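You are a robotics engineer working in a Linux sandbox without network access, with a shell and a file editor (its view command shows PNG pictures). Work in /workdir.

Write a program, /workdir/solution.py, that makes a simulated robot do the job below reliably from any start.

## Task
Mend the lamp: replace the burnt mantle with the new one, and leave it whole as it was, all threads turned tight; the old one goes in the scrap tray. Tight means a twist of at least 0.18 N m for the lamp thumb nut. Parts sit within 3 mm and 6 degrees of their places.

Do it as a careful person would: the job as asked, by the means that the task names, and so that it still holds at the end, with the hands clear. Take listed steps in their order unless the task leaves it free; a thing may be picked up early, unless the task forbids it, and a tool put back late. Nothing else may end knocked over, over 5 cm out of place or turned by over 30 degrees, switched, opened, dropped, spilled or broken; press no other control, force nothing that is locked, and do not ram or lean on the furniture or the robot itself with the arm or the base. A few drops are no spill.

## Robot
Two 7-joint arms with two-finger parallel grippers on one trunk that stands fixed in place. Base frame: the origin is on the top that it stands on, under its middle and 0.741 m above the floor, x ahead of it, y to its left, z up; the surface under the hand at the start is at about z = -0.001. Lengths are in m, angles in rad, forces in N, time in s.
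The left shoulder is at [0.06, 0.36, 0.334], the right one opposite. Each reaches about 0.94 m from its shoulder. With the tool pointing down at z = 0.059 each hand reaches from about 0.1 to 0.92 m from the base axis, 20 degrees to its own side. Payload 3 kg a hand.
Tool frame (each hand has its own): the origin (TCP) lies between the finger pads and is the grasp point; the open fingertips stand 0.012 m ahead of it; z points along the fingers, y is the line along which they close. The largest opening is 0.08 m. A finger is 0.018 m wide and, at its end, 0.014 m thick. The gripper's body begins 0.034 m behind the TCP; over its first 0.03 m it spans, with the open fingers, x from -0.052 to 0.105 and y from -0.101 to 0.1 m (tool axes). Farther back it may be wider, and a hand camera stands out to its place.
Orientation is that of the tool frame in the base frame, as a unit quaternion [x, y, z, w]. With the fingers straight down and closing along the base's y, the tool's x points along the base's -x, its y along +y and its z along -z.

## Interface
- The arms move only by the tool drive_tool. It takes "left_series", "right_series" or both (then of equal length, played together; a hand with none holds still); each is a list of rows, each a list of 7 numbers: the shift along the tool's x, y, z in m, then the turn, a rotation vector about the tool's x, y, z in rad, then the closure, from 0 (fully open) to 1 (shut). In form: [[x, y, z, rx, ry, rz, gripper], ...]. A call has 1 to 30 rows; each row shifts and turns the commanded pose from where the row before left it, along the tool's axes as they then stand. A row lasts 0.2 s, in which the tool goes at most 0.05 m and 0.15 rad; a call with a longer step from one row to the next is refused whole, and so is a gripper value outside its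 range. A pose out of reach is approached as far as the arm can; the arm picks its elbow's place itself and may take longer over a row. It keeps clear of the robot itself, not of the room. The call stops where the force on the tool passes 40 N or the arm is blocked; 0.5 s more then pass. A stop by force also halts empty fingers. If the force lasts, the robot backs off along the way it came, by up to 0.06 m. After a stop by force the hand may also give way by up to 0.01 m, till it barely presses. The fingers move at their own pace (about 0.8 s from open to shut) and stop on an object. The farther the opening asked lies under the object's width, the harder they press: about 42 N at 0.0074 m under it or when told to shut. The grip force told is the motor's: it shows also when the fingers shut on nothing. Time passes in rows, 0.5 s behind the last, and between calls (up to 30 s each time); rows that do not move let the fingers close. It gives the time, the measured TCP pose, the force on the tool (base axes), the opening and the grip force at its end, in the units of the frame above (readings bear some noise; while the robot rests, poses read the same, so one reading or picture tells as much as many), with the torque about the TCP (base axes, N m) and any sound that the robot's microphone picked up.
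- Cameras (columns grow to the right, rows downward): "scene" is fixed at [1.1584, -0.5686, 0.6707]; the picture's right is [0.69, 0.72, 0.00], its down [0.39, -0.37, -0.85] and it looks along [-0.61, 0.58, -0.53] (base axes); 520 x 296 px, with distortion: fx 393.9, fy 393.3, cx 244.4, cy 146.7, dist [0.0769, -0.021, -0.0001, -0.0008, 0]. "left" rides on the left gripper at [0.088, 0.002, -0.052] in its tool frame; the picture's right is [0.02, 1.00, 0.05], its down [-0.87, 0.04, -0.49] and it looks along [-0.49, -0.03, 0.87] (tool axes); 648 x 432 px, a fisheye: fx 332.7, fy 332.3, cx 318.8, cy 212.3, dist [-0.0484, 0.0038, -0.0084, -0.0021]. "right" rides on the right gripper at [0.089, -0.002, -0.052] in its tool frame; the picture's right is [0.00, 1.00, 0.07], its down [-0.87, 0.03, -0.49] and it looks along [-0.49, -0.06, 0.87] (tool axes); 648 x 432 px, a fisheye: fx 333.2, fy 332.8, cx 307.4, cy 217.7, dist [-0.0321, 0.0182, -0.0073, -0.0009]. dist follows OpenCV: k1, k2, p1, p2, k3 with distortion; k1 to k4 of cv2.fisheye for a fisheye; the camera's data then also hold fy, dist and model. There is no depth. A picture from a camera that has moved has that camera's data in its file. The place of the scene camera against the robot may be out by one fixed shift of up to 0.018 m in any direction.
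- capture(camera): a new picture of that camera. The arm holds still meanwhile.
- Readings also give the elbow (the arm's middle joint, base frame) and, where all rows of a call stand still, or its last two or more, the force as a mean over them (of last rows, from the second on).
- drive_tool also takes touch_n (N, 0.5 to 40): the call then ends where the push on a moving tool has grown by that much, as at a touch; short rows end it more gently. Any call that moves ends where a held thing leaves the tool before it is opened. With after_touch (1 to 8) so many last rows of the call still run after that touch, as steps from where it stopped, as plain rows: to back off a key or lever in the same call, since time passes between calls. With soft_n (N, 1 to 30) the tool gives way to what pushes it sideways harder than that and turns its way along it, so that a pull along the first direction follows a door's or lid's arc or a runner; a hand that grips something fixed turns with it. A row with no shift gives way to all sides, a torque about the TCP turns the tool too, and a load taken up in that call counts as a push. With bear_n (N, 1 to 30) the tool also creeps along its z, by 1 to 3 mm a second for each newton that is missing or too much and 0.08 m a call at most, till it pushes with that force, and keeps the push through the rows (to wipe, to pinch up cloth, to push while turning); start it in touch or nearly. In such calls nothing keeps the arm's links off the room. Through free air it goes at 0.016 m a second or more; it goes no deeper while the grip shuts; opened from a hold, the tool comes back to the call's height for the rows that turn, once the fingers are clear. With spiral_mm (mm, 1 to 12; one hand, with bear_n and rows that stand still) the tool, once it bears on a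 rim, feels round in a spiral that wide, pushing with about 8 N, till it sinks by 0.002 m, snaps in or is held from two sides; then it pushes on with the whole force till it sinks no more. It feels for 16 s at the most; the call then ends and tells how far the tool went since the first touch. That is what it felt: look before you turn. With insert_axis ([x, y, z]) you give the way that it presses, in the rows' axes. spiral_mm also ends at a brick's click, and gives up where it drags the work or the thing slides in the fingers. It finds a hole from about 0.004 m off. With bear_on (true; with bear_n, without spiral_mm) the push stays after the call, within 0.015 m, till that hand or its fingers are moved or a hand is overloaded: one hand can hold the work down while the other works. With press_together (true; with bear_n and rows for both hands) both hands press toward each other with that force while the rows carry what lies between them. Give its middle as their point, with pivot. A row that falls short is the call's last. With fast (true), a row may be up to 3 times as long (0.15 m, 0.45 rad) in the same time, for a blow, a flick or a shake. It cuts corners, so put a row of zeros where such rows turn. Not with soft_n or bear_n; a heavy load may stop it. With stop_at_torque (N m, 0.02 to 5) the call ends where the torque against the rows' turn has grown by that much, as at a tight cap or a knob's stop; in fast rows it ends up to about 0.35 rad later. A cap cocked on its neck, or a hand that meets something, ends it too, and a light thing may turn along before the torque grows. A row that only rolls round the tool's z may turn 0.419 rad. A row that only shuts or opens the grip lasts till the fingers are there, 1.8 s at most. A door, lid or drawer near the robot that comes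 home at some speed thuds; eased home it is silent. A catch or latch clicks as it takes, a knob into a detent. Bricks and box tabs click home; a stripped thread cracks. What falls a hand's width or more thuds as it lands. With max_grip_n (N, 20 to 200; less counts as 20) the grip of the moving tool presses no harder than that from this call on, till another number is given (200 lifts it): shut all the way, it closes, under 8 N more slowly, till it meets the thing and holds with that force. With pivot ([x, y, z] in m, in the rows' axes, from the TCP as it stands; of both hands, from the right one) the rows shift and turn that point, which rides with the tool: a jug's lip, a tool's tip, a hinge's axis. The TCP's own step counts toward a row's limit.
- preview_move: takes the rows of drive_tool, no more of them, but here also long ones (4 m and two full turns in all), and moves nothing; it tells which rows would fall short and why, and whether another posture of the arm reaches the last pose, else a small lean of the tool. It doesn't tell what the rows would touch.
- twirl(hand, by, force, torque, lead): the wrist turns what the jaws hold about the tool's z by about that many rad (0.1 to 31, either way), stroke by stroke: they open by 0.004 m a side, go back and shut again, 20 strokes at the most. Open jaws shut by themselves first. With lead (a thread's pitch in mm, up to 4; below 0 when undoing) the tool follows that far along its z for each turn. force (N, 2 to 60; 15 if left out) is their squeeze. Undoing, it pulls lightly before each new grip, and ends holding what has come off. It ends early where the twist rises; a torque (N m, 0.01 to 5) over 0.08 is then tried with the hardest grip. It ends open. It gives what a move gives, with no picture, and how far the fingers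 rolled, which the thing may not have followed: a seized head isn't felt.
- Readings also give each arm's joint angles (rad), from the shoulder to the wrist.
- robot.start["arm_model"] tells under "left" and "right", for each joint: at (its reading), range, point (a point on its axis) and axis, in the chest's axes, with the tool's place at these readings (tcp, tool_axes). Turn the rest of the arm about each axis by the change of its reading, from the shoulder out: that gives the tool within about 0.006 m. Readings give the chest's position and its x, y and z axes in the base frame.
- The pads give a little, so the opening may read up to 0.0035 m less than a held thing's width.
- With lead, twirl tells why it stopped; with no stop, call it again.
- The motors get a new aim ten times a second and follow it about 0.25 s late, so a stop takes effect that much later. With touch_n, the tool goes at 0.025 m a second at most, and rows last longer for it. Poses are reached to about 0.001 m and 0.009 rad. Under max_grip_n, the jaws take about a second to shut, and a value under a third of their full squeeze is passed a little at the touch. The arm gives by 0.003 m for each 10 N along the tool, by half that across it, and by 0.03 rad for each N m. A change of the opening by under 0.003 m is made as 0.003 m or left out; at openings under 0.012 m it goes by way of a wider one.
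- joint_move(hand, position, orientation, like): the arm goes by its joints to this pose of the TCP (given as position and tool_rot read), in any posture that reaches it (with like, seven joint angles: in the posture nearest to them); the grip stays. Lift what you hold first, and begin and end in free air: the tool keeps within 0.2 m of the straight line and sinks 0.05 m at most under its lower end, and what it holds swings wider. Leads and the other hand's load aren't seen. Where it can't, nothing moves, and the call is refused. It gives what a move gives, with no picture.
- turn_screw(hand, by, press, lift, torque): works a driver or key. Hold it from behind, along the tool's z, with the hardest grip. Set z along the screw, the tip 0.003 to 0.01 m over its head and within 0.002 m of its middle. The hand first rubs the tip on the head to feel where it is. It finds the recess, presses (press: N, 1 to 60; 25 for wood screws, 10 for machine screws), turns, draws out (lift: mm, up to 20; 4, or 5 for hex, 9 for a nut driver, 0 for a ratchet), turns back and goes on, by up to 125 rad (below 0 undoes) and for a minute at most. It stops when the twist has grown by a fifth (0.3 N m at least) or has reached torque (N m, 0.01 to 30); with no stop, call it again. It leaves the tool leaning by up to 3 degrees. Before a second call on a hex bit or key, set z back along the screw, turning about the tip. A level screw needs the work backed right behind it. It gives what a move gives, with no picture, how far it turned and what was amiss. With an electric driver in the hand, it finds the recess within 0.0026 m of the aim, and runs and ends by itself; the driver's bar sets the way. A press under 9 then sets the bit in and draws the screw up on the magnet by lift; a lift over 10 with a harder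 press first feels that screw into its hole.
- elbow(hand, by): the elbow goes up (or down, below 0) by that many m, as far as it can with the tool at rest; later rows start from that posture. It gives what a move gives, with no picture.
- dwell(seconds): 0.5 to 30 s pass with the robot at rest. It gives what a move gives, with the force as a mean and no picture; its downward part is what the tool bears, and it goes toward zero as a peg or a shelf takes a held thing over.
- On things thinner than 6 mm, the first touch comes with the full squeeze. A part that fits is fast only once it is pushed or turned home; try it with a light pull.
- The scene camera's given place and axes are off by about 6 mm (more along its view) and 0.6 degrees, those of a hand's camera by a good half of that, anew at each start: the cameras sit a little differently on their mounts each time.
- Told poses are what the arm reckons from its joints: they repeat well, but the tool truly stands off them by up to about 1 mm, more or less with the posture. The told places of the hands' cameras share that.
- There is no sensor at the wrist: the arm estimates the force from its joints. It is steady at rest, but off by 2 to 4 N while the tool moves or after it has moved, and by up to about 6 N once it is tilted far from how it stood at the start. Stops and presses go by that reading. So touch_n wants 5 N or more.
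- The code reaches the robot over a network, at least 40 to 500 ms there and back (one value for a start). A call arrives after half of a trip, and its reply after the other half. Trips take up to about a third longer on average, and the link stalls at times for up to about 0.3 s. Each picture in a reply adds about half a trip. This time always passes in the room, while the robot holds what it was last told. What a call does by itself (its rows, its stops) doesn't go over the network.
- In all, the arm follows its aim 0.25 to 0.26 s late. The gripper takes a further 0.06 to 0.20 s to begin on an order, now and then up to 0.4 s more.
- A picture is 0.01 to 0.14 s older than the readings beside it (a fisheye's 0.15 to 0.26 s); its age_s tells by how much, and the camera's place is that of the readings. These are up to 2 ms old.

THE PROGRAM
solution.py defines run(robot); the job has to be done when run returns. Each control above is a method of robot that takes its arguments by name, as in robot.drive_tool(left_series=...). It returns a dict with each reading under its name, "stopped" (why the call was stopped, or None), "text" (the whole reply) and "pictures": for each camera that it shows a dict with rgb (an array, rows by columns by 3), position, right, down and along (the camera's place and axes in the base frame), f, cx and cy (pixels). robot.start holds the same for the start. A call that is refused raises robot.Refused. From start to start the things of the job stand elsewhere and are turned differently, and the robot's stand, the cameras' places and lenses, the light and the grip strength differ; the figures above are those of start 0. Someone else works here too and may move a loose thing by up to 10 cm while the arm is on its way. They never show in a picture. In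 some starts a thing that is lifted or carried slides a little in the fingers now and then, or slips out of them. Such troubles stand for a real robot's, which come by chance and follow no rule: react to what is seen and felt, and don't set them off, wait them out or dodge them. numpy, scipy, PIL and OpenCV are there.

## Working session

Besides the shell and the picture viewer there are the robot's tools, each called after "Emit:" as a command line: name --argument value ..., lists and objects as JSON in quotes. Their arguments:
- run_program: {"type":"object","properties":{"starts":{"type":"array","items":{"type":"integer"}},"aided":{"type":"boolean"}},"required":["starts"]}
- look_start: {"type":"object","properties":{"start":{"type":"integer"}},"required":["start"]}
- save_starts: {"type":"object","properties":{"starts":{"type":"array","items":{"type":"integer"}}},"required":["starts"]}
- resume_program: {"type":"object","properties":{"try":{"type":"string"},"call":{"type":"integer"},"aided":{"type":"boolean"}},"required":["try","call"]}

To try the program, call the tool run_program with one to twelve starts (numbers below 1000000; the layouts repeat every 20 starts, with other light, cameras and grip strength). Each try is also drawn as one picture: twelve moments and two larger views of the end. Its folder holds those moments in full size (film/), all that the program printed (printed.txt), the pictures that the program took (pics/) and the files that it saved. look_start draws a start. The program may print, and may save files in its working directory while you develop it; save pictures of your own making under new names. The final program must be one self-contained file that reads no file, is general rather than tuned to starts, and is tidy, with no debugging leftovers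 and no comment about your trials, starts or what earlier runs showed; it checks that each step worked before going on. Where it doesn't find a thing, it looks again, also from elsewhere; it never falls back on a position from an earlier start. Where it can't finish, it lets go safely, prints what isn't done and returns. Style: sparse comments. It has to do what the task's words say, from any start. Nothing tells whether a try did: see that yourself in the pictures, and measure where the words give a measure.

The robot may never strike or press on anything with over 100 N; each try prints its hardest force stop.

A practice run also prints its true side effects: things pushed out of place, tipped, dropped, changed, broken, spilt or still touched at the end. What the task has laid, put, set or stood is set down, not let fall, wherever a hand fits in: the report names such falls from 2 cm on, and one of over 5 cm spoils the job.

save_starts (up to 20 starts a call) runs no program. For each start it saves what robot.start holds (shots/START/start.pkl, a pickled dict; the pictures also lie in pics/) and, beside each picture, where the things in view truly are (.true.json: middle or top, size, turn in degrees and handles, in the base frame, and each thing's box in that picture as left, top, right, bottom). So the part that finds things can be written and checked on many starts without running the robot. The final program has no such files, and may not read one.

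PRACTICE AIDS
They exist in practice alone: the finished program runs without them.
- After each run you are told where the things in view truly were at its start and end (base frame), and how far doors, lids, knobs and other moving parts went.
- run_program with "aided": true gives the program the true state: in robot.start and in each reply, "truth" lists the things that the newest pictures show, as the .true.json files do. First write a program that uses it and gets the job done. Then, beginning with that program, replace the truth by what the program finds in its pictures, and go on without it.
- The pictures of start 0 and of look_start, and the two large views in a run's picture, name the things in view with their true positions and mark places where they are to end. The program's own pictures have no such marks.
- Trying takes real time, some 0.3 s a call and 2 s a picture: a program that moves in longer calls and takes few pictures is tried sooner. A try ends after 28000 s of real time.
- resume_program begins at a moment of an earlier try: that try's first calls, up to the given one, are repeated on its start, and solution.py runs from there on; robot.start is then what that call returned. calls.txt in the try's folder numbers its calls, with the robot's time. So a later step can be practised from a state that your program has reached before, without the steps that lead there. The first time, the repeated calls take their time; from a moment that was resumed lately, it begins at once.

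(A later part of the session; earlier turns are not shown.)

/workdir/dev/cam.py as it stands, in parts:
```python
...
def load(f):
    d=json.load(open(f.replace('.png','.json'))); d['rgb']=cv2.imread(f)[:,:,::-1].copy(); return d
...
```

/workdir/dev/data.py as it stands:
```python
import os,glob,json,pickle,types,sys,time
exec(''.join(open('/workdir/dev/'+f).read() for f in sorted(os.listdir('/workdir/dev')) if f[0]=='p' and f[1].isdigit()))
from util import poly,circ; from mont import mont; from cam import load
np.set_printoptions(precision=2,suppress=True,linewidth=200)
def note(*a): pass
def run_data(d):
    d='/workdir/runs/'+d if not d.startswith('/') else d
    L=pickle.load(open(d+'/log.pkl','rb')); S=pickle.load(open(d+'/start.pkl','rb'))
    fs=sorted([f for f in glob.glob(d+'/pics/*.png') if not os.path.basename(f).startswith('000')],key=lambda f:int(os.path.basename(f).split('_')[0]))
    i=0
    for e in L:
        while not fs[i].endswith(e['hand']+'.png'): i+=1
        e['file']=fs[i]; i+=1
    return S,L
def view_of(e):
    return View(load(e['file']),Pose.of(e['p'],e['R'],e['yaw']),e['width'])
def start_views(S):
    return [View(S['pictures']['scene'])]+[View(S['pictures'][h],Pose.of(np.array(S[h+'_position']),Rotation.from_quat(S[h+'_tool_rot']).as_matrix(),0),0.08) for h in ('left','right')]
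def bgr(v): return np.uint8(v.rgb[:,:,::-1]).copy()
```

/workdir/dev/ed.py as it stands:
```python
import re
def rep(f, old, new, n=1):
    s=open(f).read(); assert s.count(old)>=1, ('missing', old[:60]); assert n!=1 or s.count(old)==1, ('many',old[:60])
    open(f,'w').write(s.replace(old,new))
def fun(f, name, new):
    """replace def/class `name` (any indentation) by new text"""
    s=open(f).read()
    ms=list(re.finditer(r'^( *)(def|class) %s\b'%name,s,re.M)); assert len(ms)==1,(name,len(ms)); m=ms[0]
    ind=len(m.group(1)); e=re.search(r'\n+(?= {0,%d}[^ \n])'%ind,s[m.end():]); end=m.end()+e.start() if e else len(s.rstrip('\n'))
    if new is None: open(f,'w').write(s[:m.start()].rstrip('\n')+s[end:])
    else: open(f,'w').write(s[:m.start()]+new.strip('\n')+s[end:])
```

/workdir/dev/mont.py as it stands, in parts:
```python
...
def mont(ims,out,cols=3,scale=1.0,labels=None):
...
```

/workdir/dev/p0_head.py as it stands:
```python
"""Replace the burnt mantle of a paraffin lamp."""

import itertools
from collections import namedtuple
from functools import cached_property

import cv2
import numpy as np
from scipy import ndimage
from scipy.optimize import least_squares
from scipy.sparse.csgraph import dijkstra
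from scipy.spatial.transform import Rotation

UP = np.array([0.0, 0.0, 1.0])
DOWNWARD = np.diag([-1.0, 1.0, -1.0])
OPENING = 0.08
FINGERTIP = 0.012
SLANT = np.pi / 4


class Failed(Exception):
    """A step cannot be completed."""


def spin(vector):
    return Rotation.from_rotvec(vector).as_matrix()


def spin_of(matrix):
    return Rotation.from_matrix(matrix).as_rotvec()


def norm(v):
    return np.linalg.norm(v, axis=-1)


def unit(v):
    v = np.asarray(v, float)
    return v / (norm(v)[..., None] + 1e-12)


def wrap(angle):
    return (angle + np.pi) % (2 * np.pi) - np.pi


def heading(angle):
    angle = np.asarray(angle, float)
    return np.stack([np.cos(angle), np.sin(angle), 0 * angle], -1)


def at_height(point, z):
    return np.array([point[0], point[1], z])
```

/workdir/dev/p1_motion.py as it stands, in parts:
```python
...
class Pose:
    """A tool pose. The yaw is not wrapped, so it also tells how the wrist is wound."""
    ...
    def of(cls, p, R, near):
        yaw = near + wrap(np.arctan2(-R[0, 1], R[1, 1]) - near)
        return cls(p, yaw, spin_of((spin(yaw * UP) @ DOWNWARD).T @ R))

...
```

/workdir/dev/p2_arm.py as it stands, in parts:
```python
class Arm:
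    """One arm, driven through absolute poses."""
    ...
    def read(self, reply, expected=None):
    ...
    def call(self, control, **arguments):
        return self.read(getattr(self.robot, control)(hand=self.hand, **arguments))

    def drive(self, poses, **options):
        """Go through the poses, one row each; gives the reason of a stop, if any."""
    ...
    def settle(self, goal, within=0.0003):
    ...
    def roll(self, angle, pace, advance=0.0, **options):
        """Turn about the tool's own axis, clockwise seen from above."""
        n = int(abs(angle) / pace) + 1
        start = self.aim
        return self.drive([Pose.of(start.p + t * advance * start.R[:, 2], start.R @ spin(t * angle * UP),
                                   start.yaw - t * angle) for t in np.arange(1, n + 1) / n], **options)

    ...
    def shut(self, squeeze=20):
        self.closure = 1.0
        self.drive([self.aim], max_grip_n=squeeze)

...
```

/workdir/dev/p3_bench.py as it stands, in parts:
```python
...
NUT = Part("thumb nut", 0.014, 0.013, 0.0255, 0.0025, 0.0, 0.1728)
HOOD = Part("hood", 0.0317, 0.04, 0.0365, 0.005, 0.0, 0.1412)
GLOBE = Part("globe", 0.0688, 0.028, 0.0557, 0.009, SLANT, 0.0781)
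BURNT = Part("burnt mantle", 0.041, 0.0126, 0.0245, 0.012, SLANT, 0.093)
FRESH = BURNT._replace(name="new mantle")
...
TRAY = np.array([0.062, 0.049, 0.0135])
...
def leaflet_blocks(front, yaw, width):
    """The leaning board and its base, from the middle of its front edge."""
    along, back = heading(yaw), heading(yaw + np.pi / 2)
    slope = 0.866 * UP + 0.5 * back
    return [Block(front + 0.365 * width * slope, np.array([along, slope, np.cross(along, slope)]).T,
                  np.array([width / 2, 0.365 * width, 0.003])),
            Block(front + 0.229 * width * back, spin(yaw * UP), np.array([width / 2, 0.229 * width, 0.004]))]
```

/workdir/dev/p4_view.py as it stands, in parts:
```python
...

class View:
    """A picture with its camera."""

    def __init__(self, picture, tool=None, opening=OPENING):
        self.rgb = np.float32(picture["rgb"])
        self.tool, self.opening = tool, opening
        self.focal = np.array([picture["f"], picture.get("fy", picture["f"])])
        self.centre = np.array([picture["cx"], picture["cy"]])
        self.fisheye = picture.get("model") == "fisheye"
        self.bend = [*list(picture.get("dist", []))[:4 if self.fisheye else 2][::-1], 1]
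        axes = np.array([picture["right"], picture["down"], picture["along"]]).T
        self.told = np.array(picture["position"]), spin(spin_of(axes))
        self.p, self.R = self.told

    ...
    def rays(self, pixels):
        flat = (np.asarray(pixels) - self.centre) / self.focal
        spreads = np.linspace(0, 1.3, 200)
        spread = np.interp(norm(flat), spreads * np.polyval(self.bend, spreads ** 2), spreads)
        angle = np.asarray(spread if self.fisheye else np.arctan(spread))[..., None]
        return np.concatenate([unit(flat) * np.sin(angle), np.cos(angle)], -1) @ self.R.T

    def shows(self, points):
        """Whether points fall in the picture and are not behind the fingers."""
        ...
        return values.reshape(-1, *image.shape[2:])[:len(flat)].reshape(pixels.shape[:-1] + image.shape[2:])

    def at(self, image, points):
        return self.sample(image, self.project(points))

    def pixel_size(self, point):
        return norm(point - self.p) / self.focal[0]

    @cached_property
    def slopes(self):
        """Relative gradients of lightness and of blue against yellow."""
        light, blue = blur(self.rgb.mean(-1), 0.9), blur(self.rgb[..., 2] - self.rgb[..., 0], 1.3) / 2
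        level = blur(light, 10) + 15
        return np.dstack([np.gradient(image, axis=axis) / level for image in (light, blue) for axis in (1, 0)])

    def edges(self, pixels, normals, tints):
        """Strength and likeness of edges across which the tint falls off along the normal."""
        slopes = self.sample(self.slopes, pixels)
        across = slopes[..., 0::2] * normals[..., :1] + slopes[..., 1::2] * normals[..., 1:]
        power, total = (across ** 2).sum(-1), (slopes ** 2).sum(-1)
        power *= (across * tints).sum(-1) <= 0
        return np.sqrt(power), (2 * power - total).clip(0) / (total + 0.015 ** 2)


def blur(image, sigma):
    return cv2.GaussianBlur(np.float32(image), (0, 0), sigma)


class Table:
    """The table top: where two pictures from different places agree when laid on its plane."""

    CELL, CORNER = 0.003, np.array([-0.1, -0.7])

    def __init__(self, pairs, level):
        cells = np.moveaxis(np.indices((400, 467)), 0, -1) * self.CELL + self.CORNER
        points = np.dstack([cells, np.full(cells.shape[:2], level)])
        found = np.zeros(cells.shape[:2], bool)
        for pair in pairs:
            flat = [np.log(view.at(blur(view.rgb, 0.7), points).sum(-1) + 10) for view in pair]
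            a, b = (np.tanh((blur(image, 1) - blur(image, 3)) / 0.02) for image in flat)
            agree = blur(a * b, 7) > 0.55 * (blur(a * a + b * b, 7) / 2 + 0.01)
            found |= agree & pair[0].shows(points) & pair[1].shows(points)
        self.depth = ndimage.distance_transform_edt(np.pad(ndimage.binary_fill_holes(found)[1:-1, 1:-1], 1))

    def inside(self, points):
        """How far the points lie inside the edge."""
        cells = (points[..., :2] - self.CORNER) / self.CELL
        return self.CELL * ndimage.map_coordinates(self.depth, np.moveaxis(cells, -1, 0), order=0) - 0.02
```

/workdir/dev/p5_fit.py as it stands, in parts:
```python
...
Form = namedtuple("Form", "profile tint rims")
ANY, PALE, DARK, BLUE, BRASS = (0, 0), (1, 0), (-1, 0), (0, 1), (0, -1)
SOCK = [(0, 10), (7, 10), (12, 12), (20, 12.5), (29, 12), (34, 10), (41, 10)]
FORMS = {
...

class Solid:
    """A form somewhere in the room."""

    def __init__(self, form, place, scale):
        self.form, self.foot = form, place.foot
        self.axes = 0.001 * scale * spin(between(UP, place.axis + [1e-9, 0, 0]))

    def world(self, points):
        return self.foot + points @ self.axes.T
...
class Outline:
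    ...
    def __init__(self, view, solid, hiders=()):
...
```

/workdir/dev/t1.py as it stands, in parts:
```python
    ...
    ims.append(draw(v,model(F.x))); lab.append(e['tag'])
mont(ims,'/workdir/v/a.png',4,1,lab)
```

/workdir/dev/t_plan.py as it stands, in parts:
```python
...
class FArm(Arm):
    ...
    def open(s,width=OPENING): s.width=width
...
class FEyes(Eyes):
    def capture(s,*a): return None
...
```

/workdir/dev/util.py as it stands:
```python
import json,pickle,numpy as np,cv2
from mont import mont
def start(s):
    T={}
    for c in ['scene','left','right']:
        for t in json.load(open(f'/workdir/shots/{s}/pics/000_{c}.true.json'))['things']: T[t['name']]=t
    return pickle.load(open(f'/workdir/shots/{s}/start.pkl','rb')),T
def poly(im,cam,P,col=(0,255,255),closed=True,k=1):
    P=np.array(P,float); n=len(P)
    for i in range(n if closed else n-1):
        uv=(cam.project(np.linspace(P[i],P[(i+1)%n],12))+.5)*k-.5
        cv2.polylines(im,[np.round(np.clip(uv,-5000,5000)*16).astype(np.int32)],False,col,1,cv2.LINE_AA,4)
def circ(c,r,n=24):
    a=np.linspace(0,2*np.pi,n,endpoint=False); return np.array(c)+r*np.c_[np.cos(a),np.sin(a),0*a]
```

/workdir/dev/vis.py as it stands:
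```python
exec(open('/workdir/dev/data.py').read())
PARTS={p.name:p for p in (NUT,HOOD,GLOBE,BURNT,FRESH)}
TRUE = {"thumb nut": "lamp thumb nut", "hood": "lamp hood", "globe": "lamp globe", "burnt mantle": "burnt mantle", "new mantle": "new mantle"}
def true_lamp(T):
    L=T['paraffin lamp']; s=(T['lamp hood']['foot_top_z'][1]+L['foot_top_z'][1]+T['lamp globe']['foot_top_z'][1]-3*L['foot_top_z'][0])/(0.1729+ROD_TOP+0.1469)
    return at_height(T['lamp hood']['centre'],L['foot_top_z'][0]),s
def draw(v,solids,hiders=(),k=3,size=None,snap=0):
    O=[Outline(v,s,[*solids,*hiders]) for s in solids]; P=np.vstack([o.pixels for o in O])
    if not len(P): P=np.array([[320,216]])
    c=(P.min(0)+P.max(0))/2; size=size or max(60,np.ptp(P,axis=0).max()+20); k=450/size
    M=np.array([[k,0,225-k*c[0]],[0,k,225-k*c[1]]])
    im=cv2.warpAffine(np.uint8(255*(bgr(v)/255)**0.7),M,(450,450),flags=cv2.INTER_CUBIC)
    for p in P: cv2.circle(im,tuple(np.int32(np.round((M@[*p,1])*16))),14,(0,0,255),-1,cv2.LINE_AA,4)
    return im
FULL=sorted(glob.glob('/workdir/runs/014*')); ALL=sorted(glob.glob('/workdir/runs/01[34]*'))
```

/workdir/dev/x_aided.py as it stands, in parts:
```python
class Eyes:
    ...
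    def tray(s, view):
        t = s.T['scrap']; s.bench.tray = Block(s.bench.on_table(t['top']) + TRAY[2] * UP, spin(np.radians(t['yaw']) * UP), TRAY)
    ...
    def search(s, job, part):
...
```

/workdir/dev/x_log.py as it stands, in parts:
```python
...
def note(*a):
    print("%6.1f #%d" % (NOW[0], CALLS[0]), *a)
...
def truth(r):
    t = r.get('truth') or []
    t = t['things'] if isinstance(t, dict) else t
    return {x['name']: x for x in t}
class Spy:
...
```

```bash
cd /workdir/dev; python3 - <<'E'
import re
s=open('p5_fit.py').read()
a=s.index('SOCK ='); b=s.index('class Solid')
s=s[:a]+'''SOCK = [(0, 10.3), (7, 10.3), (12, 12), (20, 12.5), (29, 12), (34, 10.3), (41, 10.3)]
TANK = Form([(0, 54), (30, 53), (45, 45), (56, 20), (72, 15), (73, 33.5), (78, 33.5)], None,
            [(86.2, 33.65, PALE), (85.1, 30.4, DARK)])
ROD = Form([(93, 3.4), (183.2, 3.4)], BRASS, [(183.2, 3.4, BRASS)])
FORMS = {
    NUT: Form([(0, 8), (3.9, 8), (3.9, 13), (14, 13)], BRASS,
              [(14, 13, ANY), (14, 3.85, DARK), (3.9, 13, BRASS)]),
    HOOD: Form([(1.7, 40), (15.8, 18.55), (31.75, 18.55)], BLUE,
               [(1.7, 40.05, BLUE), (31.75, 18.55, ANY), (31.75, 4.2, DARK)]),
    GLOBE: Form([(0, 0), (68.8, 0)], None,
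                [(68.5, 27.55, PALE), (67.7, 25.3, DARK), (2.2, 27.55, PALE), (1.4, 25.35, DARK)]),
    FRESH: Form(SOCK, PALE, [(41, 10.3, PALE), (39.9, 4.25, DARK), (0, 10.3, PALE)]),
    BURNT: Form(SOCK, DARK, [(41, 10.3, ANY), (39.9, 4.25, DARK), (0, 10.3, DARK)]),
}


'''+s[b:]
open('p5_fit.py','w').write(s)
from ed import *
rep('p4_view.py','np.array([picture["cx"], picture["cy"]])','np.array([picture["cx"], picture["cy"]]) - 0.5')
E
cat > t2.py <<'E'
exec(open('vis.py').read())
ims=[]
for d in ALL:
    S,L=run_data(d); T=L[3]['all']; foot,s=true_lamp(T); V=start_views(S)[:1]+[view_of(e) for e in L[:2]]
    F=T['leaflet']; W=F['size'][0]; y=np.radians(F['yaw']); B=leaflet_blocks(at_height(F['centre'],foot[2])-0.229*W*heading(y+np.pi/2),y,W)[0]
    out=''
    for v in V:
        lg=np.log(blur(v.rgb,1)+8)
        def f(P,q=50):
            P=P[v.shows(P)]
            if not len(P): return np.zeros(3)
            c=v.at(lg,P); c=c[np.argsort(c.sum(1))][int(len(c)*q/100)]; return np.array([c[1],c[2]-c[0],c[0]-c[1]])
        wood=f(circ(foot,0.1)); hood=f(circ(foot+s*0.152*UP,0.033)); tray=f(circ(T['scrap']['top'],0.02)); paper=f(B.middle+(np.random.rand(200,3)*2-1)*B.half@B.axes.T,65); man=f(circ(at_height(T['new mantle']['centre'],foot[2]+0.041*s),0.008))
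        front=(v.p-B.middle)@B.axes[:,2]>0.1
        out+=' | w%5.2f %4.2f h%5.2f t%4.2f m%5.2f %5.2f'%(wood[1],wood[2],hood[1],tray[2],*(man-wood)[:2])+(' p%5.2f %4.2f'%tuple((paper-wood)[:2]) if front else ' '*12)
    print(d[-3:],out)
E
python3 t2.py
```

```text
100  | w-0.25 0.20 h 0.65 t1.17 m 0.26  0.26 p 0.40 0.27 | w-0.30 0.17 h 0.71 t0.93 m 0.41  0.31 p 0.48 0.30 | w-0.33 0.23 h 0.71 t1.04 m 0.49  0.41 p 0.43 0.37
101  | w-0.24 0.08 h 0.75 t0.81 m 0.44  0.22 p 0.39 0.34 | w-0.26 0.12 h 0.56 t1.02 m 0.28  0.00 p 0.44 0.24 | w-0.24 0.09 h 0.67 t0.80 m 0.21  0.25 p 0.46 0.31
102  | w-0.33 0.21 h 0.52 t0.88 m 0.70  0.23 p 0.70 0.23 | w-0.18 0.06 h 0.71 t0.84 m 0.61  0.20 p 0.63 0.17 | w-0.40 0.28 h 0.55 t0.98 m 0.64  0.34            
103  | w-0.27 0.14 h 0.70 t0.11 m 0.07  0.01 p 0.41 0.16 | w-0.34 0.17 h-0.73 t1.00 m 0.51  0.38 p 0.43 0.35 | w-0.23 0.12 h 0.73 t0.75 m 0.24  0.27 p 0.42 0.26
104  | w-0.35 0.15 h 0.55 t0.85 m 0.10  0.22 p 0.53 0.37 | w-0.20 0.06 h 0.45 t0.81 m 0.37  0.41 p 0.55 0.29 | w-0.40 0.17 h 0.85 t1.04 m 0.17  0.24 p 0.51 0.35
105  | w-0.36 0.29 h 0.82 t0.93 m 0.53  0.46 p 0.65 0.41 | w-0.28 0.19 h 0.58 t0.68 m 0.49  0.24             | w-0.35 0.22 h 0.77 t0.93 m 0.69  0.35 p 0.67 0.31
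106  | w-0.42 0.11 h-0.02 t-0.30 m 0.15  0.34 p 0.39 0.32 | w-0.21 0.01 h 0.68 t0.94 m 0.42  0.27 p 0.45 0.19 | w-0.32 0.06 h 0.50 t0.81 m 0.17  0.28 p 0.44 0.28
107  | w-0.14 0.08 h 0.83 t0.80 m 0.64  0.14 p 0.76 0.18 | w-0.25 0.19 h 0.65 t0.98 m 0.70  0.25 p 0.65 0.24 | w-0.29 0.21 h 0.67 t0.90 m 0.67  0.18 p 0.74 0.26
108  | w-0.24 0.02 h 0.68 t0.66 m 0.39  0.36 p 0.57 0.37 | w 0.11 -0.09 h 0.54 t1.10 m 0.37 -0.41 p 0.63 -0.12 | w-0.31 0.12 h 0.68 t0.79 m 0.62  0.29 p 0.65 0.35
109  | w-0.49 0.12 h 0.67 t0.94 m 0.44  0.35 p 0.55 0.44 | w-0.32 0.13 h 0.52 t1.01 m 0.28  0.15 p 0.53 0.26 | w-0.46 0.08 h-0.48 t0.88 m 0.57  0.44 p 0.65 0.44
110  | w-0.26 0.12 h 0.04 t0.41 m 0.09  0.41 p 0.65 0.25 | w-0.26 0.13 h 0.67 t0.76 m 0.39  0.25 p 0.73 0.31 | w-0.23 0.11 h 0.56 t0.70 m 0.46  0.26 p 0.70 0.25
119  | w-0.21 0.09 h 0.28 t0.04 m 0.15  0.29 p 0.57 0.21 | w-0.32 0.06 h 0.24 t0.87 m 0.44  0.34 p 0.57 0.32 | w-0.27 0.11 h 0.48 t0.77 m-0.20  0.82            
111  | w-0.33 0.23 h 0.73 t0.98 m 0.38  0.25 p 0.62 0.30 | w-0.31 0.29 h 0.74 t0.88 m 0.34  0.29             | w-0.31 0.23 h 0.75 t0.84 m 0.11 -0.50 p 0.62 0.29
112  | w-0.34 0.10 h 0.52 t0.83 m 0.37  0.28 p 0.57 0.28 | w 0.03 -0.01 h 0.55 t0.88 m 0.55 -0.04 p 0.62 -0.06 | w-0.31 0.11 h 0.46 t0.88 m 0.38  0.30 p 0.65 0.22
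113  | w-0.38 0.19 h 0.58 t0.86 m 0.29  0.38 p 0.54 0.35 | w-0.11 0.04 h 0.86 t0.72 m 0.65  0.12 p 0.53 0.21 | w-0.34 0.17 h 0.87 t0.97 m 0.51  0.11 p 0.56 0.29
114  | w-0.23 0.19 h 0.54 t0.83 m 0.25  0.20 p 0.50 0.24 | w-0.36 0.21 h 0.58 t0.88 m 0.43  0.22             | w-0.26 0.22 h 0.87 t1.00 m 0.41  0.25 p 0.43 0.30
115  | w-0.17 0.06 h 0.57 t0.93 m 0.05  0.06 p 0.46 0.21 | w-0.20 0.03 h 0.47 t0.73 m 0.15  0.13 p 0.53 0.25 | w-0.08 0.01 h 0.75 t0.84 m 0.25  0.14 p 0.44 0.28
116  | w-0.33 0.20 h 0.68 t1.08 m 0.43  0.32 p 0.65 0.27 | w-0.27 0.16 h 0.53 t0.87 m 0.41  0.21             | w-0.30 0.18 h 0.62 t0.93 m 0.25  0.09 p 0.66 0.30
117  | w-0.19 0.06 h 0.50 t0.84 m 0.21  0.22 p 0.47 0.13 | w-0.24 0.09 h 0.58 t0.74 m 0.29  0.25             | w-0.27 0.10 h 0.68 t0.79 m 0.14  0.15 p 0.51 0.35
118  | w-0.33 0.22 h 0.84 t0.98 m 0.41  0.23 p 0.54 0.32 | w-0.29 0.19 h 0.81 t0.93 m 0.60  0.27 p 0.55 0.35 | w-0.28 0.19 h 0.93 t0.93 m 0.64  0.36 p 0.55 0.40
120  | w-0.33 0.09 h 0.71 t0.85 m 0.36  0.26 p 0.40 0.33 | w-0.27 0.06 h-0.09 t0.81 m 0.42  0.21 p 0.47 0.32 | w-0.29 0.14 h 0.38 t0.82 m 0.54  0.26 p 0.49 0.20
127  | w-0.28 0.08 h 0.68 t0.85 m 0.46  0.26 p 0.53 0.26 | w-0.33 0.18 h 0.82 t0.98 m 0.29  0.25 p 0.54 0.25 | w-0.40 0.12 h 0.58 t0.80 m 0.58  0.32 p 0.60 0.33
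130  | w-0.29 0.12 h 0.51 t0.81 m-0.05  0.47 p 0.49 0.39 | w-0.47 0.11 h 0.68 t0.83 m 0.46  0.60 p 0.51 0.44 | w-0.21 0.02 h 0.47 t0.71 m 0.29  0.14 p 0.51 0.23
139  | w-0.52 0.11 h 0.32 t0.92 m 0.46  0.57 p 0.67 0.42 | w-0.54 0.07 h 0.66 t0.88 m 0.16  0.63 p 0.64 0.53 | w-0.35 0.04 h 0.52 t0.75 m-0.17  0.76 p 0.53 0.34
```

```bash
cd /workdir/dev; python3 - <<'E'
from ed import *
rep('p4_view.py','''    def __init__(self, picture, tool=None, opening=OPENING):
        self.rgb = np.float32(picture["rgb"])
        self.tool, self.opening = tool, opening
''','''    def __init__(self, picture, arm=None):
        self.rgb = np.float32(picture["rgb"])
        self.hand, self.tool, self.opening = (arm.hand, arm.pose, arm.width) if arm else (None,) * 3
''')
rep('p4_view.py','''    def pixel_size(self, point):''','''    @cached_property
    def colours(self):
        """How blue, red, pale and so on each pixel is; unknown behind the fingers."""
        pixels = np.moveaxis(np.indices(self.rgb.shape[:2])[::-1, ::2, ::2], 0, -1)
        shown = cv2.resize(np.uint8(self.shows(self.p + self.rays(pixels))), self.rgb.shape[1::-1])
        r, g, b = np.where(shown, np.moveaxis(np.log(blur(self.rgb, 0.8) + 8), -1, 0), np.nan)
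        return {BLUE: (b - r).clip(0.15, 0.55) / 0.25, RED: (r - g).clip(0.35, 0.7) / 0.25, BRASS: (g - b) / 0.35,
                PAPER: (b - np.nanpercentile(b, 55)).clip(0.1, 0.6) / 0.4, PALE: (2 * b - r) / 0.6, DARK: -r / 0.6}

    def pixel_size(self, point):''')
rep('p5_fit.py','''ANY, PALE, DARK, BLUE, BRASS = (0, 0), (1, 0), (-1, 0), (0, 1), (0, -1)
''','')
rep('p4_view.py','''class View:''','''# Tints that edges are told by are directions in (lightness, blueness).
ANY, PALE, DARK, BLUE, BRASS = (0, 0), (1, 0), (-1, 0), (0, 1), (0, -1)
RED, PAPER = "red", "paper"


class View:''')
rep('p4_view.py','''class Table:''','''def grid(*axes):
    return np.stack(np.meshgrid(*axes), -1).reshape(-1, len(axes))


def ring_pairs(height, inside, outside, count=12):
    out = heading(np.arange(count) * 2 * np.pi / count)
    return np.stack([inside * out, outside * out]) + height * UP


def frame_pairs(half, bands, count):
    along = (np.arange(count) + 0.5) / count * 2 - 1
    border = np.vstack([grid(along, (-1, 1), [0]), grid((-1, 1), along, [0])])
    return np.stack([np.vstack([border * half + side * band * np.trunc(border) for band in bands])
                     for side in (-1, 1)])


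def locate(views, colour, pairs, guesses, steps, count=1, face=UP):
    """The best (x, y, z, yaw, size) for a figure whose first points show more of a colour than its second."""

    def contrast(trials):
        if len(trials) > 2000:
            return np.concatenate([contrast(half) for half in np.array_split(trials, 2)])
        turns = spin(trials[:, 3:4] * UP).transpose(0, 2, 1)
        points = trials[:, None, :3] + pairs[:, None] @ (trials[:, 4, None, None] * turns)
        return sum(np.nan_to_num(np.tanh(np.subtract(*view.at(view.colours[colour], points)))).mean(1)
                   * ((unit(view.p - trials[:, :3]) * (face @ turns)).sum(1) > 0.15) for view in views)

    scores, found = contrast(guesses), []
    moves = grid(*[(-step, 0, step) if step else [0] for step in steps])
    for _ in range(count):
        best = guesses[np.argmax(scores)]
        scores[norm((guesses - best)[:, :2]) < 0.025] = -1
        for pace in (0.6, 0.6, 0.4, 0.4, 0.2, 0.2, 0.1, 0.1, 0.05, 0.05):
            best = best + pace * moves[np.argmax(contrast(best + pace * moves))]
        found.append((contrast(best[None])[0], best))
    return sorted(found, key=lambda candidate: -candidate[0])


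class Table:''')
s=open('data.py').read()
a=s.index('def view_of'); b=s.index('def bgr')
s=s[:a]+'''NS=types.SimpleNamespace
def view_of(e):
    return View(load(e['file']),NS(hand=e['hand'],pose=Pose.of(e['p'],e['R'],e['yaw']),width=e['width']))
def start_views(S):
    return [View(S['pictures']['scene'])]+[View(S['pictures'][h],Arm(NS(start=S),h)) for h in ('left','right')]
'''+s[b:]
open('data.py','w').write(s)
E
cat > t3.py <<'E'
exec(open('vis.py').read())
def spots(step,z,yaws=(0,),sizes=(1,)): return grid(np.arange(0,1.0,step),np.arange(-0.5,0.5,step),[z],yaws,sizes)
for d in ALL[int(sys.argv[1])::2]:
    S,L=run_data(d); T=L[3]['all']; foot,s=true_lamp(T); V=start_views(S)+[view_of(e) for e in L[:4]]; t0=time.time()
    [v.colours for v in V]; t1=time.time()
    R=locate(V,BLUE,np.hstack([ring_pairs(0.147,0.031,0.05),ring_pairs(0.04,0.044,0.066)]),spots(0.015,-0.005,sizes=(1.07,)),(0.015,0.015,0,0,0.05),3)
    out='L %s s%+.2f %.1f/%.1f'%(np.round(1e3*(R[0][1][:2]-foot[:2])),R[0][1][4]-s,R[0][0],max([0]+[r[0] for r in R if norm(r[1][:2]-foot[:2])>0.03])); t2=time.time()
    R=locate(V[1:],RED,frame_pairs(TRAY,(0.005,0.018),3)+2*TRAY[2]*UP,spots(0.02,foot[2],np.arange(4)*np.pi/4),(0.02,0.02,0,0.6,0),2)
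    out+=' T %s %+.0f %.1f'%(np.round(1e3*(R[0][1][:2]-T['scrap']['top'][:2])),(np.degrees(R[0][1][3])-T['scrap']['yaw']+90)%180-90,R[0][0]); t3=time.time()
    F=T['leaflet']; W=F['size'][0]; y=np.radians(F['yaw']); front=at_height(F['centre'],foot[2])-0.229*W*heading(y+np.pi/2)
    M=spin([np.pi/3,0,0]); G=spots(0.04,foot[2],np.arange(24)*np.pi/12,(0.425,)); G=G[((G[:,:3]-foot)*heading(G[:,3]+np.pi/2)).sum(1)>0.05]
    R=locate(V,PAPER,(frame_pairs(np.array([0.5,0.365,0]),(0.015,0.05,0.12),5)+[0,0.365,0])@M.T,G,(0.04,0.04,0,0.26,0.03),3,M[:,2]); b=R[0][1]
    out+=' F %s %+.1f w%+.0f %.1f'%(np.round(1e3*(b[:3]-front)@spin(y*UP))[:2],np.degrees(wrap(b[3]-y)),1e3*(b[4]-W),R[0][0]); t4=time.time()
    m=T['new mantle']['centre'][:2]
    R=locate(V[1:],PALE,ring_pairs(0.036,0.007,0.024,8),spots(0.006,foot[2],sizes=(s,)),(0.006,0.006,0,0,0),4)
    out+=' M '+' '.join('%.0f:%.1f'%(1e3*norm(r[1][:2]-m),r[0]) for r in R)
    print(d[-3:],out,np.round(np.diff([t0,t1,t2,t3,t4,time.time()]),1),flush=True)
E
(python3 t3.py 0 & python3 t3.py 1; wait)
```

```text
101 L [6. 3.] s-0.01 4.3/1.2 T [3. 6.] -1 3.0 F [-12.   7.] -4.3 w+11 1.8 M 7:4.7 172:3.9 120:3.4 85:3.3 [0.6 0.3 0.3 1.  0.4]
100 L [-3.  2.] s+0.00 4.4/1.6 T [-6.  1.] +1 4.4 F [ 0. -4.] -0.7 w+5 1.6 M 1:4.6 190:3.6 134:3.3 135:3.3 [0.7 0.3 0.4 1.1 0.4]
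103 L [-1. -4.] s-0.05 2.5/0.0 T [3. 6.] +1 2.8 F [ 7. -6.] -0.0 w+2 1.6 M 3:4.7 187:2.3 263:2.3 217:2.2 [0.5 0.2 0.3 1.1 0.4]
102 L [-1.  3.] s-0.02 4.3/1.3 T [ 1. -2.] +3 2.9 F [-4. -4.] +0.1 w+3 2.0 M 4:5.4 283:3.7 320:3.2 317:2.8 [0.6 0.3 0.4 1.1 0.4]
105 L [2. 2.] s+0.00 4.2/0.0 T [3. 6.] +0 3.8 F [2. 3.] +1.9 w+13 2.3 M 2:4.6 446:3.5 114:3.0 154:3.0 [0.6 0.2 0.4 1.1 0.4]
104 L [ 5. 10.] s-0.03 3.9/1.4 T [-4.  8.] +0 4.0 F [21.  8.] +3.6 w+10 1.8 M 5:3.4 213:3.3 230:2.8 160:2.6 [0.5 0.3 0.4 1.1 0.4]
107 L [0. 3.] s-0.03 4.0/0.0 T [-2.  2.] +1 3.2 F [ 4. -3.] +0.7 w+6 2.3 M 1:4.8 235:3.3 190:3.3 231:2.9 [0.6 0.3 0.4 1.1 0.4]
106 L [ 3. -2.] s-0.08 3.8/0.0 T [ 2. -4.] +8 2.7 F [-6.  2.] -1.1 w-6 2.2 M 2:5.0 239:3.2 238:2.9 325:2.6 [0.6 0.2 0.4 1.  0.4]
109 L [-3.  8.] s-0.04 4.0/0.0 T [0. 2.] +2 3.1 F [ 6. -4.] +0.3 w+2 2.2 M 6:4.6 220:4.1 195:3.3 241:3.2 [0.5 0.3 0.4 1.1 0.4]
108 L [-1. -3.] s-0.08 3.6/0.9 T [4. 5.] -2 2.8 F [ 4. -7.] -0.7 w+3 2.0 M 3:4.8 66:4.0 70:3.8 157:3.3 [0.6 0.3 0.4 1.  0.4]
119 L [10.  2.] s-0.04 2.6/1.1 T [4. 3.] -0 2.9 F [5. 0.] -0.3 w+7 2.6 M 406:2.9 410:2.7 6:2.5 415:2.3 [0.6 0.3 0.4 1.1 0.4]
110 L [2. 2.] s-0.04 3.4/0.0 T [ 4. -2.] -1 3.2 F [-0.  1.] +0.0 w+0 3.3 M 2:4.6 125:3.7 169:3.0 232:2.6 [0.6 0.3 0.3 1.  0.4]
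112 L [-0. -5.] s-0.03 3.7/0.0 T [3. 1.] +6 2.7 F [0. 2.] +0.1 w+6 2.1 M 2:5.1 164:3.6 256:3.3 183:2.7 [0.5 0.3 0.4 1.  0.4]
111 L [-3.  5.] s+0.02 3.9/1.1 T [-3.  3.] -0 3.9 F [3. 2.] -0.5 w+5 2.3 M 137:3.6 151:3.4 178:3.3 125:2.8 [0.5 0.3 0.4 1.1 0.4]
114 L [ 3. 10.] s-0.02 4.3/0.0 T [-3.  6.] -1 4.4 F [7. 1.] +0.9 w+7 1.9 M 148:4.0 218:3.7 4:3.6 438:3.3 [0.5 0.3 0.4 0.9 0.4]
113 L [-2.  2.] s-0.04 3.9/1.5 T [-3.  0.] -0 4.0 F [-0.  0.] -0.1 w-2 2.0 M 224:3.9 3:3.6 133:3.4 213:3.2 [0.5 0.3 0.4 1.1 0.4]
116 L [-0.  1.] s-0.00 4.2/1.3 T [5. 1.] +8 3.0 F [9. 5.] +0.3 w+2 1.6 M 3:4.5 188:3.7 203:3.3 108:3.2 [0.5 0.3 0.4 1.  0.4]
115 L [-3. -2.] s-0.01 3.9/0.8 T [-6. -3.] -1 3.9 F [ 3. -1.] -0.8 w-3 1.9 M 3:4.0 184:3.5 197:3.3 196:2.6 [0.5 0.3 0.4 0.9 0.3]
118 L [0. 1.] s-0.01 4.1/1.5 T [-3. -1.] -0 4.5 F [7. 0.] -0.0 w+4 2.3 M 1:3.5 310:3.4 542:3.4 231:3.2 [0.6 0.4 0.4 1.  0.4]
117 L [2. 1.] s-0.03 3.3/1.5 T [-2.  1.] +1 3.4 F [6. 2.] -0.1 w+5 2.0 M 2:4.9 238:3.0 187:3.0 252:2.7 [0.5 0.2 0.4 1.  0.4]
127 L [6. 1.] s+0.02 4.2/1.2 T [ 6. -1.] +1 3.1 F [ 2. -4.] +0.7 w+14 2.2 M 9:5.2 227:3.5 251:3.3 183:2.9 [0.5 0.2 0.4 1.  0.4]
120 L [ 0. -4.] s-0.03 3.7/1.5 T [-5.  5.] -1 4.1 F [ 0. -2.] -0.7 w-5 2.0 M 1:5.3 182:3.3 184:3.1 139:2.9 [0.5 0.3 0.4 1.  0.4]
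130 L [ 4. -1.] s-0.01 3.5/0.0 T [-2.  9.] +0 4.0 F [ 0. -4.] +0.0 w+5 3.1 M 1:4.0 128:3.5 157:3.1 228:2.9 [0.5 0.2 0.3 1.  0.4]
139 L [12.  4.] s-0.06 2.4/1.2 T [4. 2.] -1 3.7 F [4. 2.] -0.2 w+1 3.4 M 409:3.4 412:2.7 195:2.6 410:2.5 [0.5 0.3 0.4 1.1 0.4]
```

```bash
cd /workdir/dev; cat > t4.py <<'E'
exec(open('vis.py').read())
ims=[]
for d in ('013_start101','013_start104','014_start116'):
    S,L=run_data(d); T=L[3]['all']; foot,s=true_lamp(T); V=start_views(S)+[view_of(e) for e in L[:4]]
    F=T['leaflet']; W=F['size'][0]; y=np.radians(F['yaw']); front=at_height(F['centre'],foot[2])-0.229*W*heading(y+np.pi/2)
    B=leaflet_blocks(front,y,W)[0]; print(F,[round(unit(v.p-front)@B.axes[:,2],2) for v in V])
    for v in sorted(V,key=lambda v:-unit(v.p-front)@B.axes[:,2])[:4]:
        im=np.uint8(255*np.nan_to_num(v.colours[PAPER],nan=0.5))[...,None].repeat(3,2)
        poly(im,v,B.middle+np.array([[-1,-1,0],[1,-1,0],[1,1,0],[-1,1,0]])*B.half@B.axes.T,(0,0,255)); ims.append(im)
mont(ims,'/workdir/v/a.png',4,0.75)
E
python3 t4.py
```

```text
{'name': 'leaflet', 'centre': [0.429, -0.332, 0.127], 'size': [0.402, 0.184, 0.254], 'yaw': 170.0, 'tilt': 0, 'foot_top_z': [0.0, 0.254]} [np.float64(0.76), np.float64(0.94), np.float64(0.45), np.float64(0.98), np.float64(0.34), np.float64(0.97), np.float64(0.14)]
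{'name': 'leaflet', 'centre': [0.384, 0.313, 0.135], 'size': [0.451, 0.207, 0.285], 'yaw': 27.0, 'tilt': 0, 'foot_top_z': [-0.007, 0.278]} [np.float64(0.69), np.float64(0.44), np.float64(0.96), np.float64(0.36), np.float64(0.95), np.float64(0.13), np.float64(0.9)]
{'name': 'leaflet', 'centre': [0.455, 0.186, 0.126], 'size': [0.413, 0.189, 0.261], 'yaw': 8.0, 'tilt': 0, 'foot_top_z': [-0.004, 0.257]} [np.float64(0.72), np.float64(0.44), np.float64(0.9), np.float64(0.09), np.float64(0.94), np.float64(-0.08), np.float64(0.95)]
```

View /workdir/v/a.png

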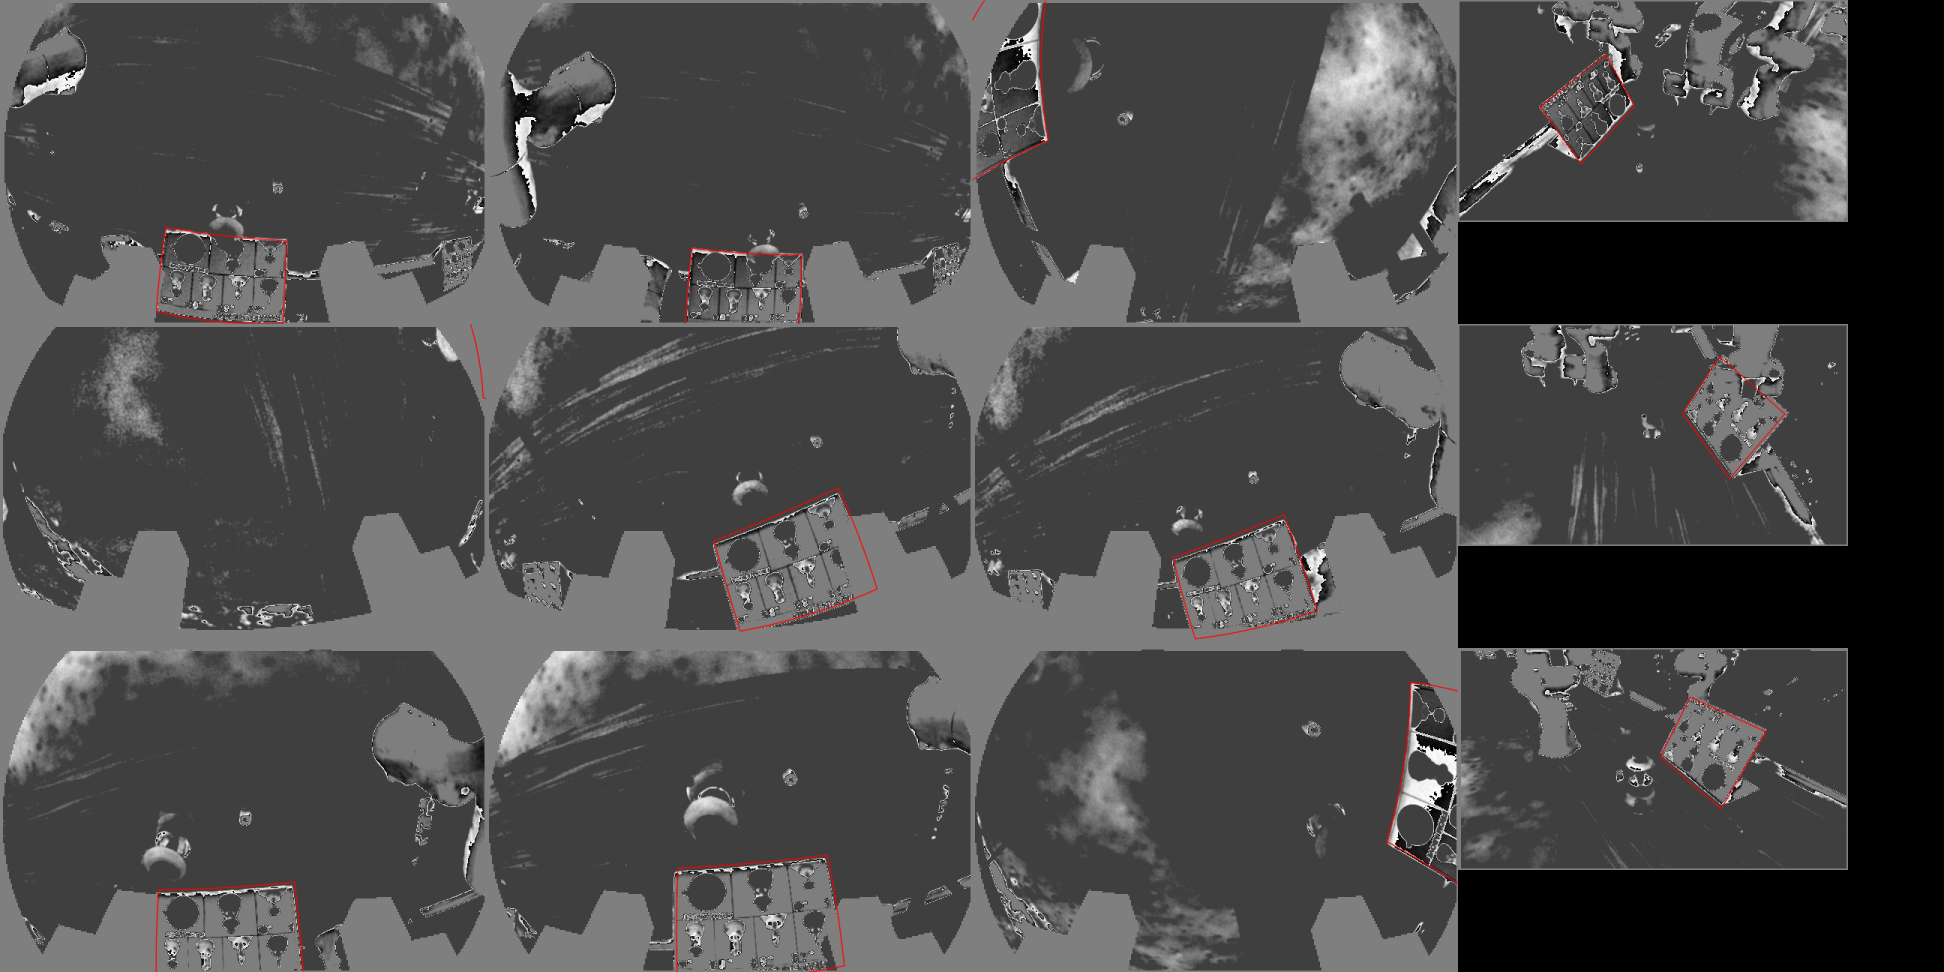

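```bash
cd /workdir/runs; python3 - <<'E'
import glob,re
for f in sorted(glob.glob('014*/notes.txt')):
    for l in open(f):
        m=re.search(r'held (.*) off mm \[(.*)\] tilt (\d+) lean (\S+)',l)
        if m:
            o=[float(x) for x in m[2].split()]
            if max(map(abs,o))>1.8 or int(m[3])>1: print(f[4:12],l.split()[1],m[1],[round(x,1) for x in o],m[3],m[4][:5])
E
```

```text
start111 #82 thumb nut [0.8, -0.0, -2.1] 0 -0.00
start111 #85 thumb nut [-0.4, 0.7, 2.6] 0 -0.00
start111 #138 burnt mantle [5.3, -0.1, 5.2] 18 0.483
start112 #131 burnt mantle [-1.2, -0.9, 0.8] 2 0.783
start112 #134 burnt mantle [6.2, 0.5, 2.8] 17 0.480
start112 #220 thumb nut [-1.2, 0.4, 46.3] 0 -0.00
start113 #93 thumb nut [-0.0, 0.3, 2.4] 0 -0.00
start113 #146 burnt mantle [-0.8, -0.2, 1.7] 3 0.788
start113 #186 globe [-35.0, -0.5, 35.0] 0 0.784
start114 #134 burnt mantle [4.0, -0.3, 4.1] 17 0.492
start115 #139 burnt mantle [4.1, 8.0, 2.1] 23 0.496
start116 #141 burnt mantle [11.5, 6.9, 4.8] 35 0.243
start117 #158 burnt mantle [5.5, 12.3, 0.7] 35 0.535
start120 #101 thumb nut [-2.6, 0.5, -0.8] 0 -0.00
start120 #158 burnt mantle [4.9, 6.7, 1.9] 23 0.501
start127 #150 burnt mantle [4.7, 0.1, 4.4] 17 0.485
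start139 #86 thumb nut [32.5, 81.1, 217.2] 156 -0.00
```

```bash
cd /workdir/dev; cat > e1.py <<'E'

def run(robot):
    robot=Spy(robot)
    a=min((Arm(robot,h) for h in ('left','right')),key=lambda a:a.pose.p[2]); a.closure=1.0
    def tr(tag,st=None):
        T=truth(robot.capture(camera=a.hand)); N,L=T['lamp thumb nut'],T['paraffin lamp']
        note(tag,'yaw %.1f'%np.degrees(a.pose.yaw),1e3*a.pose.p,a.width,a.force,a.torque,'rel',(N['yaw']-L['yaw'])%360,'lamp',L['yaw'],N['foot_top_z'],st and st[:70])
    tr('start')
    a.open(0.0409); tr('open')
    y=a.pose.yaw+3
    a.roll(-3,0.41); tr('back')
    for k in range(3):
        g=Pose([0.489,-0.0775,0.2095],y); st=a.settle(g); tr('settled',st)
        a.shut(200); tr('shut')
        st=a.roll(3,0.3,bear_n=10,stop_at_torque=0.2); tr('roll',st)
        if st: break
        a.open(0.0409); tr('open')
        a.roll(-3,0.41); tr('back')
    for i in range(7):
        s=a.aim; g=Pose.of(s.p,s.R@spin(0.08*UP),s.yaw-0.08)
        st=a.drive([g]*6,bear_n=12); tr('step',st)
    a.open(0.0409); tr('open')
    for i in range(5): a.drive([a.aim]*5); note(a.torque)
    for i in range(5): a.call('dwell',seconds=2); note(a.torque)
E
cat p0_head.py p1_motion.py p2_arm.py p3_bench.py p4_view.py p7_job.py x_log.py e1.py > ../solution.py
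```

```text
(no output)
```

Emit:
resume_program --try "014_start118" --call 332 --aided true

```text
start 118: the program ran to its end; ended at 633 s after 39 calls; force stops 0; side effects: the hand isn't clear of pl tank; picture: runs/017_start118/film.png
truly, at the start (base frame, m): paraffin lamp middle [0.496, -0.072, 0.097], turned 44.0 degrees; new mantle middle [0.246, -0.192, 0.016], turned 75.0 degrees; lamp globe middle [0.489, -0.078, 0.121], turned 44.0 degrees; lamp hood middle [0.489, -0.078, 0.172], turned 44.0 degrees; lamp thumb nut middle [0.489, -0.078, 0.198], turned 44.0 degrees; burnt mantle middle [0.489, -0.078, 0.122], turned 44.0 degrees; scrap top [0.729, 0.048, -0.004], turned -3.0 degrees; leaflet middle [0.498, 0.269, 0.134], turned 6.0 degrees; scrap tray middle [0.729, 0.048, 0.006], turned -3.0 degrees
truly, at the end (base frame, m): paraffin lamp middle [0.496, -0.071, 0.097], turned 45.0 degrees; new mantle middle [0.489, -0.077, 0.122], turned 126.0 degrees; lamp globe middle [0.489, -0.077, 0.121], turned 92.0 degrees; lamp hood middle [0.49, -0.077, 0.172], turned 34.0 degrees; lamp thumb nut middle [0.489, -0.077, 0.199], turned 55.0 degrees; burnt mantle middle [0.712, 0.04, 0.02], turned -23.0 degrees; scrap top [0.729, 0.048, -0.004], turned -3.0 degrees; scrap tray middle [0.729, 0.048, 0.006], turned -3.0 degrees; leaflet middle [0.498, 0.269, 0.134], turned 6.0 degrees
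   0.0 #1 start yaw 53.5 [488.9 -77.8 207. ] 0.0283 [-4.9 -3.2 12.9] [ 0.17  0.06 -0.09] rel 82.0 lamp 45.0 [0.191, 0.207] None
 580.8 #3 open yaw 53.4 [488.9 -77.8 206.9] 0.0413 [-0.3 -1.4  1.3] [ 0.23 -0.06 -0.04] rel 82.0 lamp 45.0 [0.191, 0.207] None
 583.5 #5 back yaw 225.9 [488.9 -77.1 202.3] 0.0411 [ 0.1 -0.5  4.3] [ 0.11 -0.01 -0.13] rel 82.0 lamp 45.0 [0.191, 0.207] None
 586.9 #9 settled yaw 225.2 [488.8 -77.6 209.6] 0.0413 [ 0.2 -0.9  0.8] [ 0.23  0.11 -0.23] rel 82.0 lamp 45.0 [0.191, 0.207] None
 588.9 #11 shut yaw 225.2 [489.1 -77.7 209.5] 0.0286 [ 1.  -2.2  0.5] [ 0.16  0.   -0.13] rel 82.0 lamp 45.0 [0.191, 0.207] None
 590.8 #12       ! drive_tool stopped in row 4 (right hand): the torque grew by the amount asked; the commanded pose is now the measured one
 590.8 #13 roll yaw 192.2 [489.1 -77.5 209.2] 0.0286 [ 1.1 -0.4 -0.6] [-0.02  0.02  0.05] rel 48.0 lamp 45.0 [0.191, 0.207] stopped in row 4 (right hand): the torque grew by the amount asked; th
 593.2 #15 step yaw 187.5 [489.5 -77.3 208. ] 0.0283 [-4.6 -3.4 10.3] [ 0.06 -0.15 -0.08] rel 39.0 lamp 45.0 [0.191, 0.207] None
 595.5 #17 step yaw 183.0 [489.5 -77.3 208. ] 0.0283 [-4.4 -4.4 12. ] [ 0.01  0.07 -0.12] rel 34.0 lamp 45.0 [0.191, 0.207] None
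 597.9 #19 step yaw 178.2 [489.6 -77.3 207.9] 0.0283 [-4.1 -4.7 11.9] [0.08 0.2  0.1 ] rel 29.0 lamp 45.0 [0.191, 0.207] None
 600.3 #21 step yaw 173.7 [489.6 -77.3 207.9] 0.0283 [-3.4 -3.9 10.2] [-0.02  0.24  0.07] rel 25.0 lamp 45.0 [0.191, 0.207] None
 602.6 #23 step yaw 168.9 [489.6 -77.3 207.8] 0.0283 [ 0.3 -3.6 11.9] [-0.01  0.25  0.  ] rel 20.0 lamp 45.0 [0.191, 0.206] None
 605.0 #25 step yaw 164.4 [489.6 -77.2 207.8] 0.0283 [-1.  -3.9 12.4] [0.22 0.2  0.05] rel 15.0 lamp 45.0 [0.191, 0.206] None
 607.4 #27 step yaw 159.7 [489.6 -77.3 207.8] 0.0283 [-0.3 -3.4  9.7] [0.21 0.03 0.03] rel 10.0 lamp 45.0 [0.191, 0.206] None
 609.4 #29 open yaw 159.7 [489.6 -77.3 207.7] 0.0413 [-0.6 -1.2  1.5] [ 0.29 -0.07  0.01] rel 10.0 lamp 45.0 [0.191, 0.206] None
 611.5 #30 [ 0.27 -0.07  0.  ]
 613.3 #31 [ 0.27 -0.08  0.02]
 615.1 #32 [ 0.27 -0.08  0.01]
 616.8 #33 [ 0.28 -0.09  0.02]
 618.6 #34 [ 0.27 -0.08  0.02]
 621.4 #35 [ 0.26 -0.07  0.01]
 624.1 #36 [ 0.27 -0.06  0.01]
 626.9 #37 [ 0.27 -0.08  0.02]
 629.6 #38 [ 0.29 -0.07  0.02]
 632.4 #39 [ 0.26 -0.07  0.01]
```

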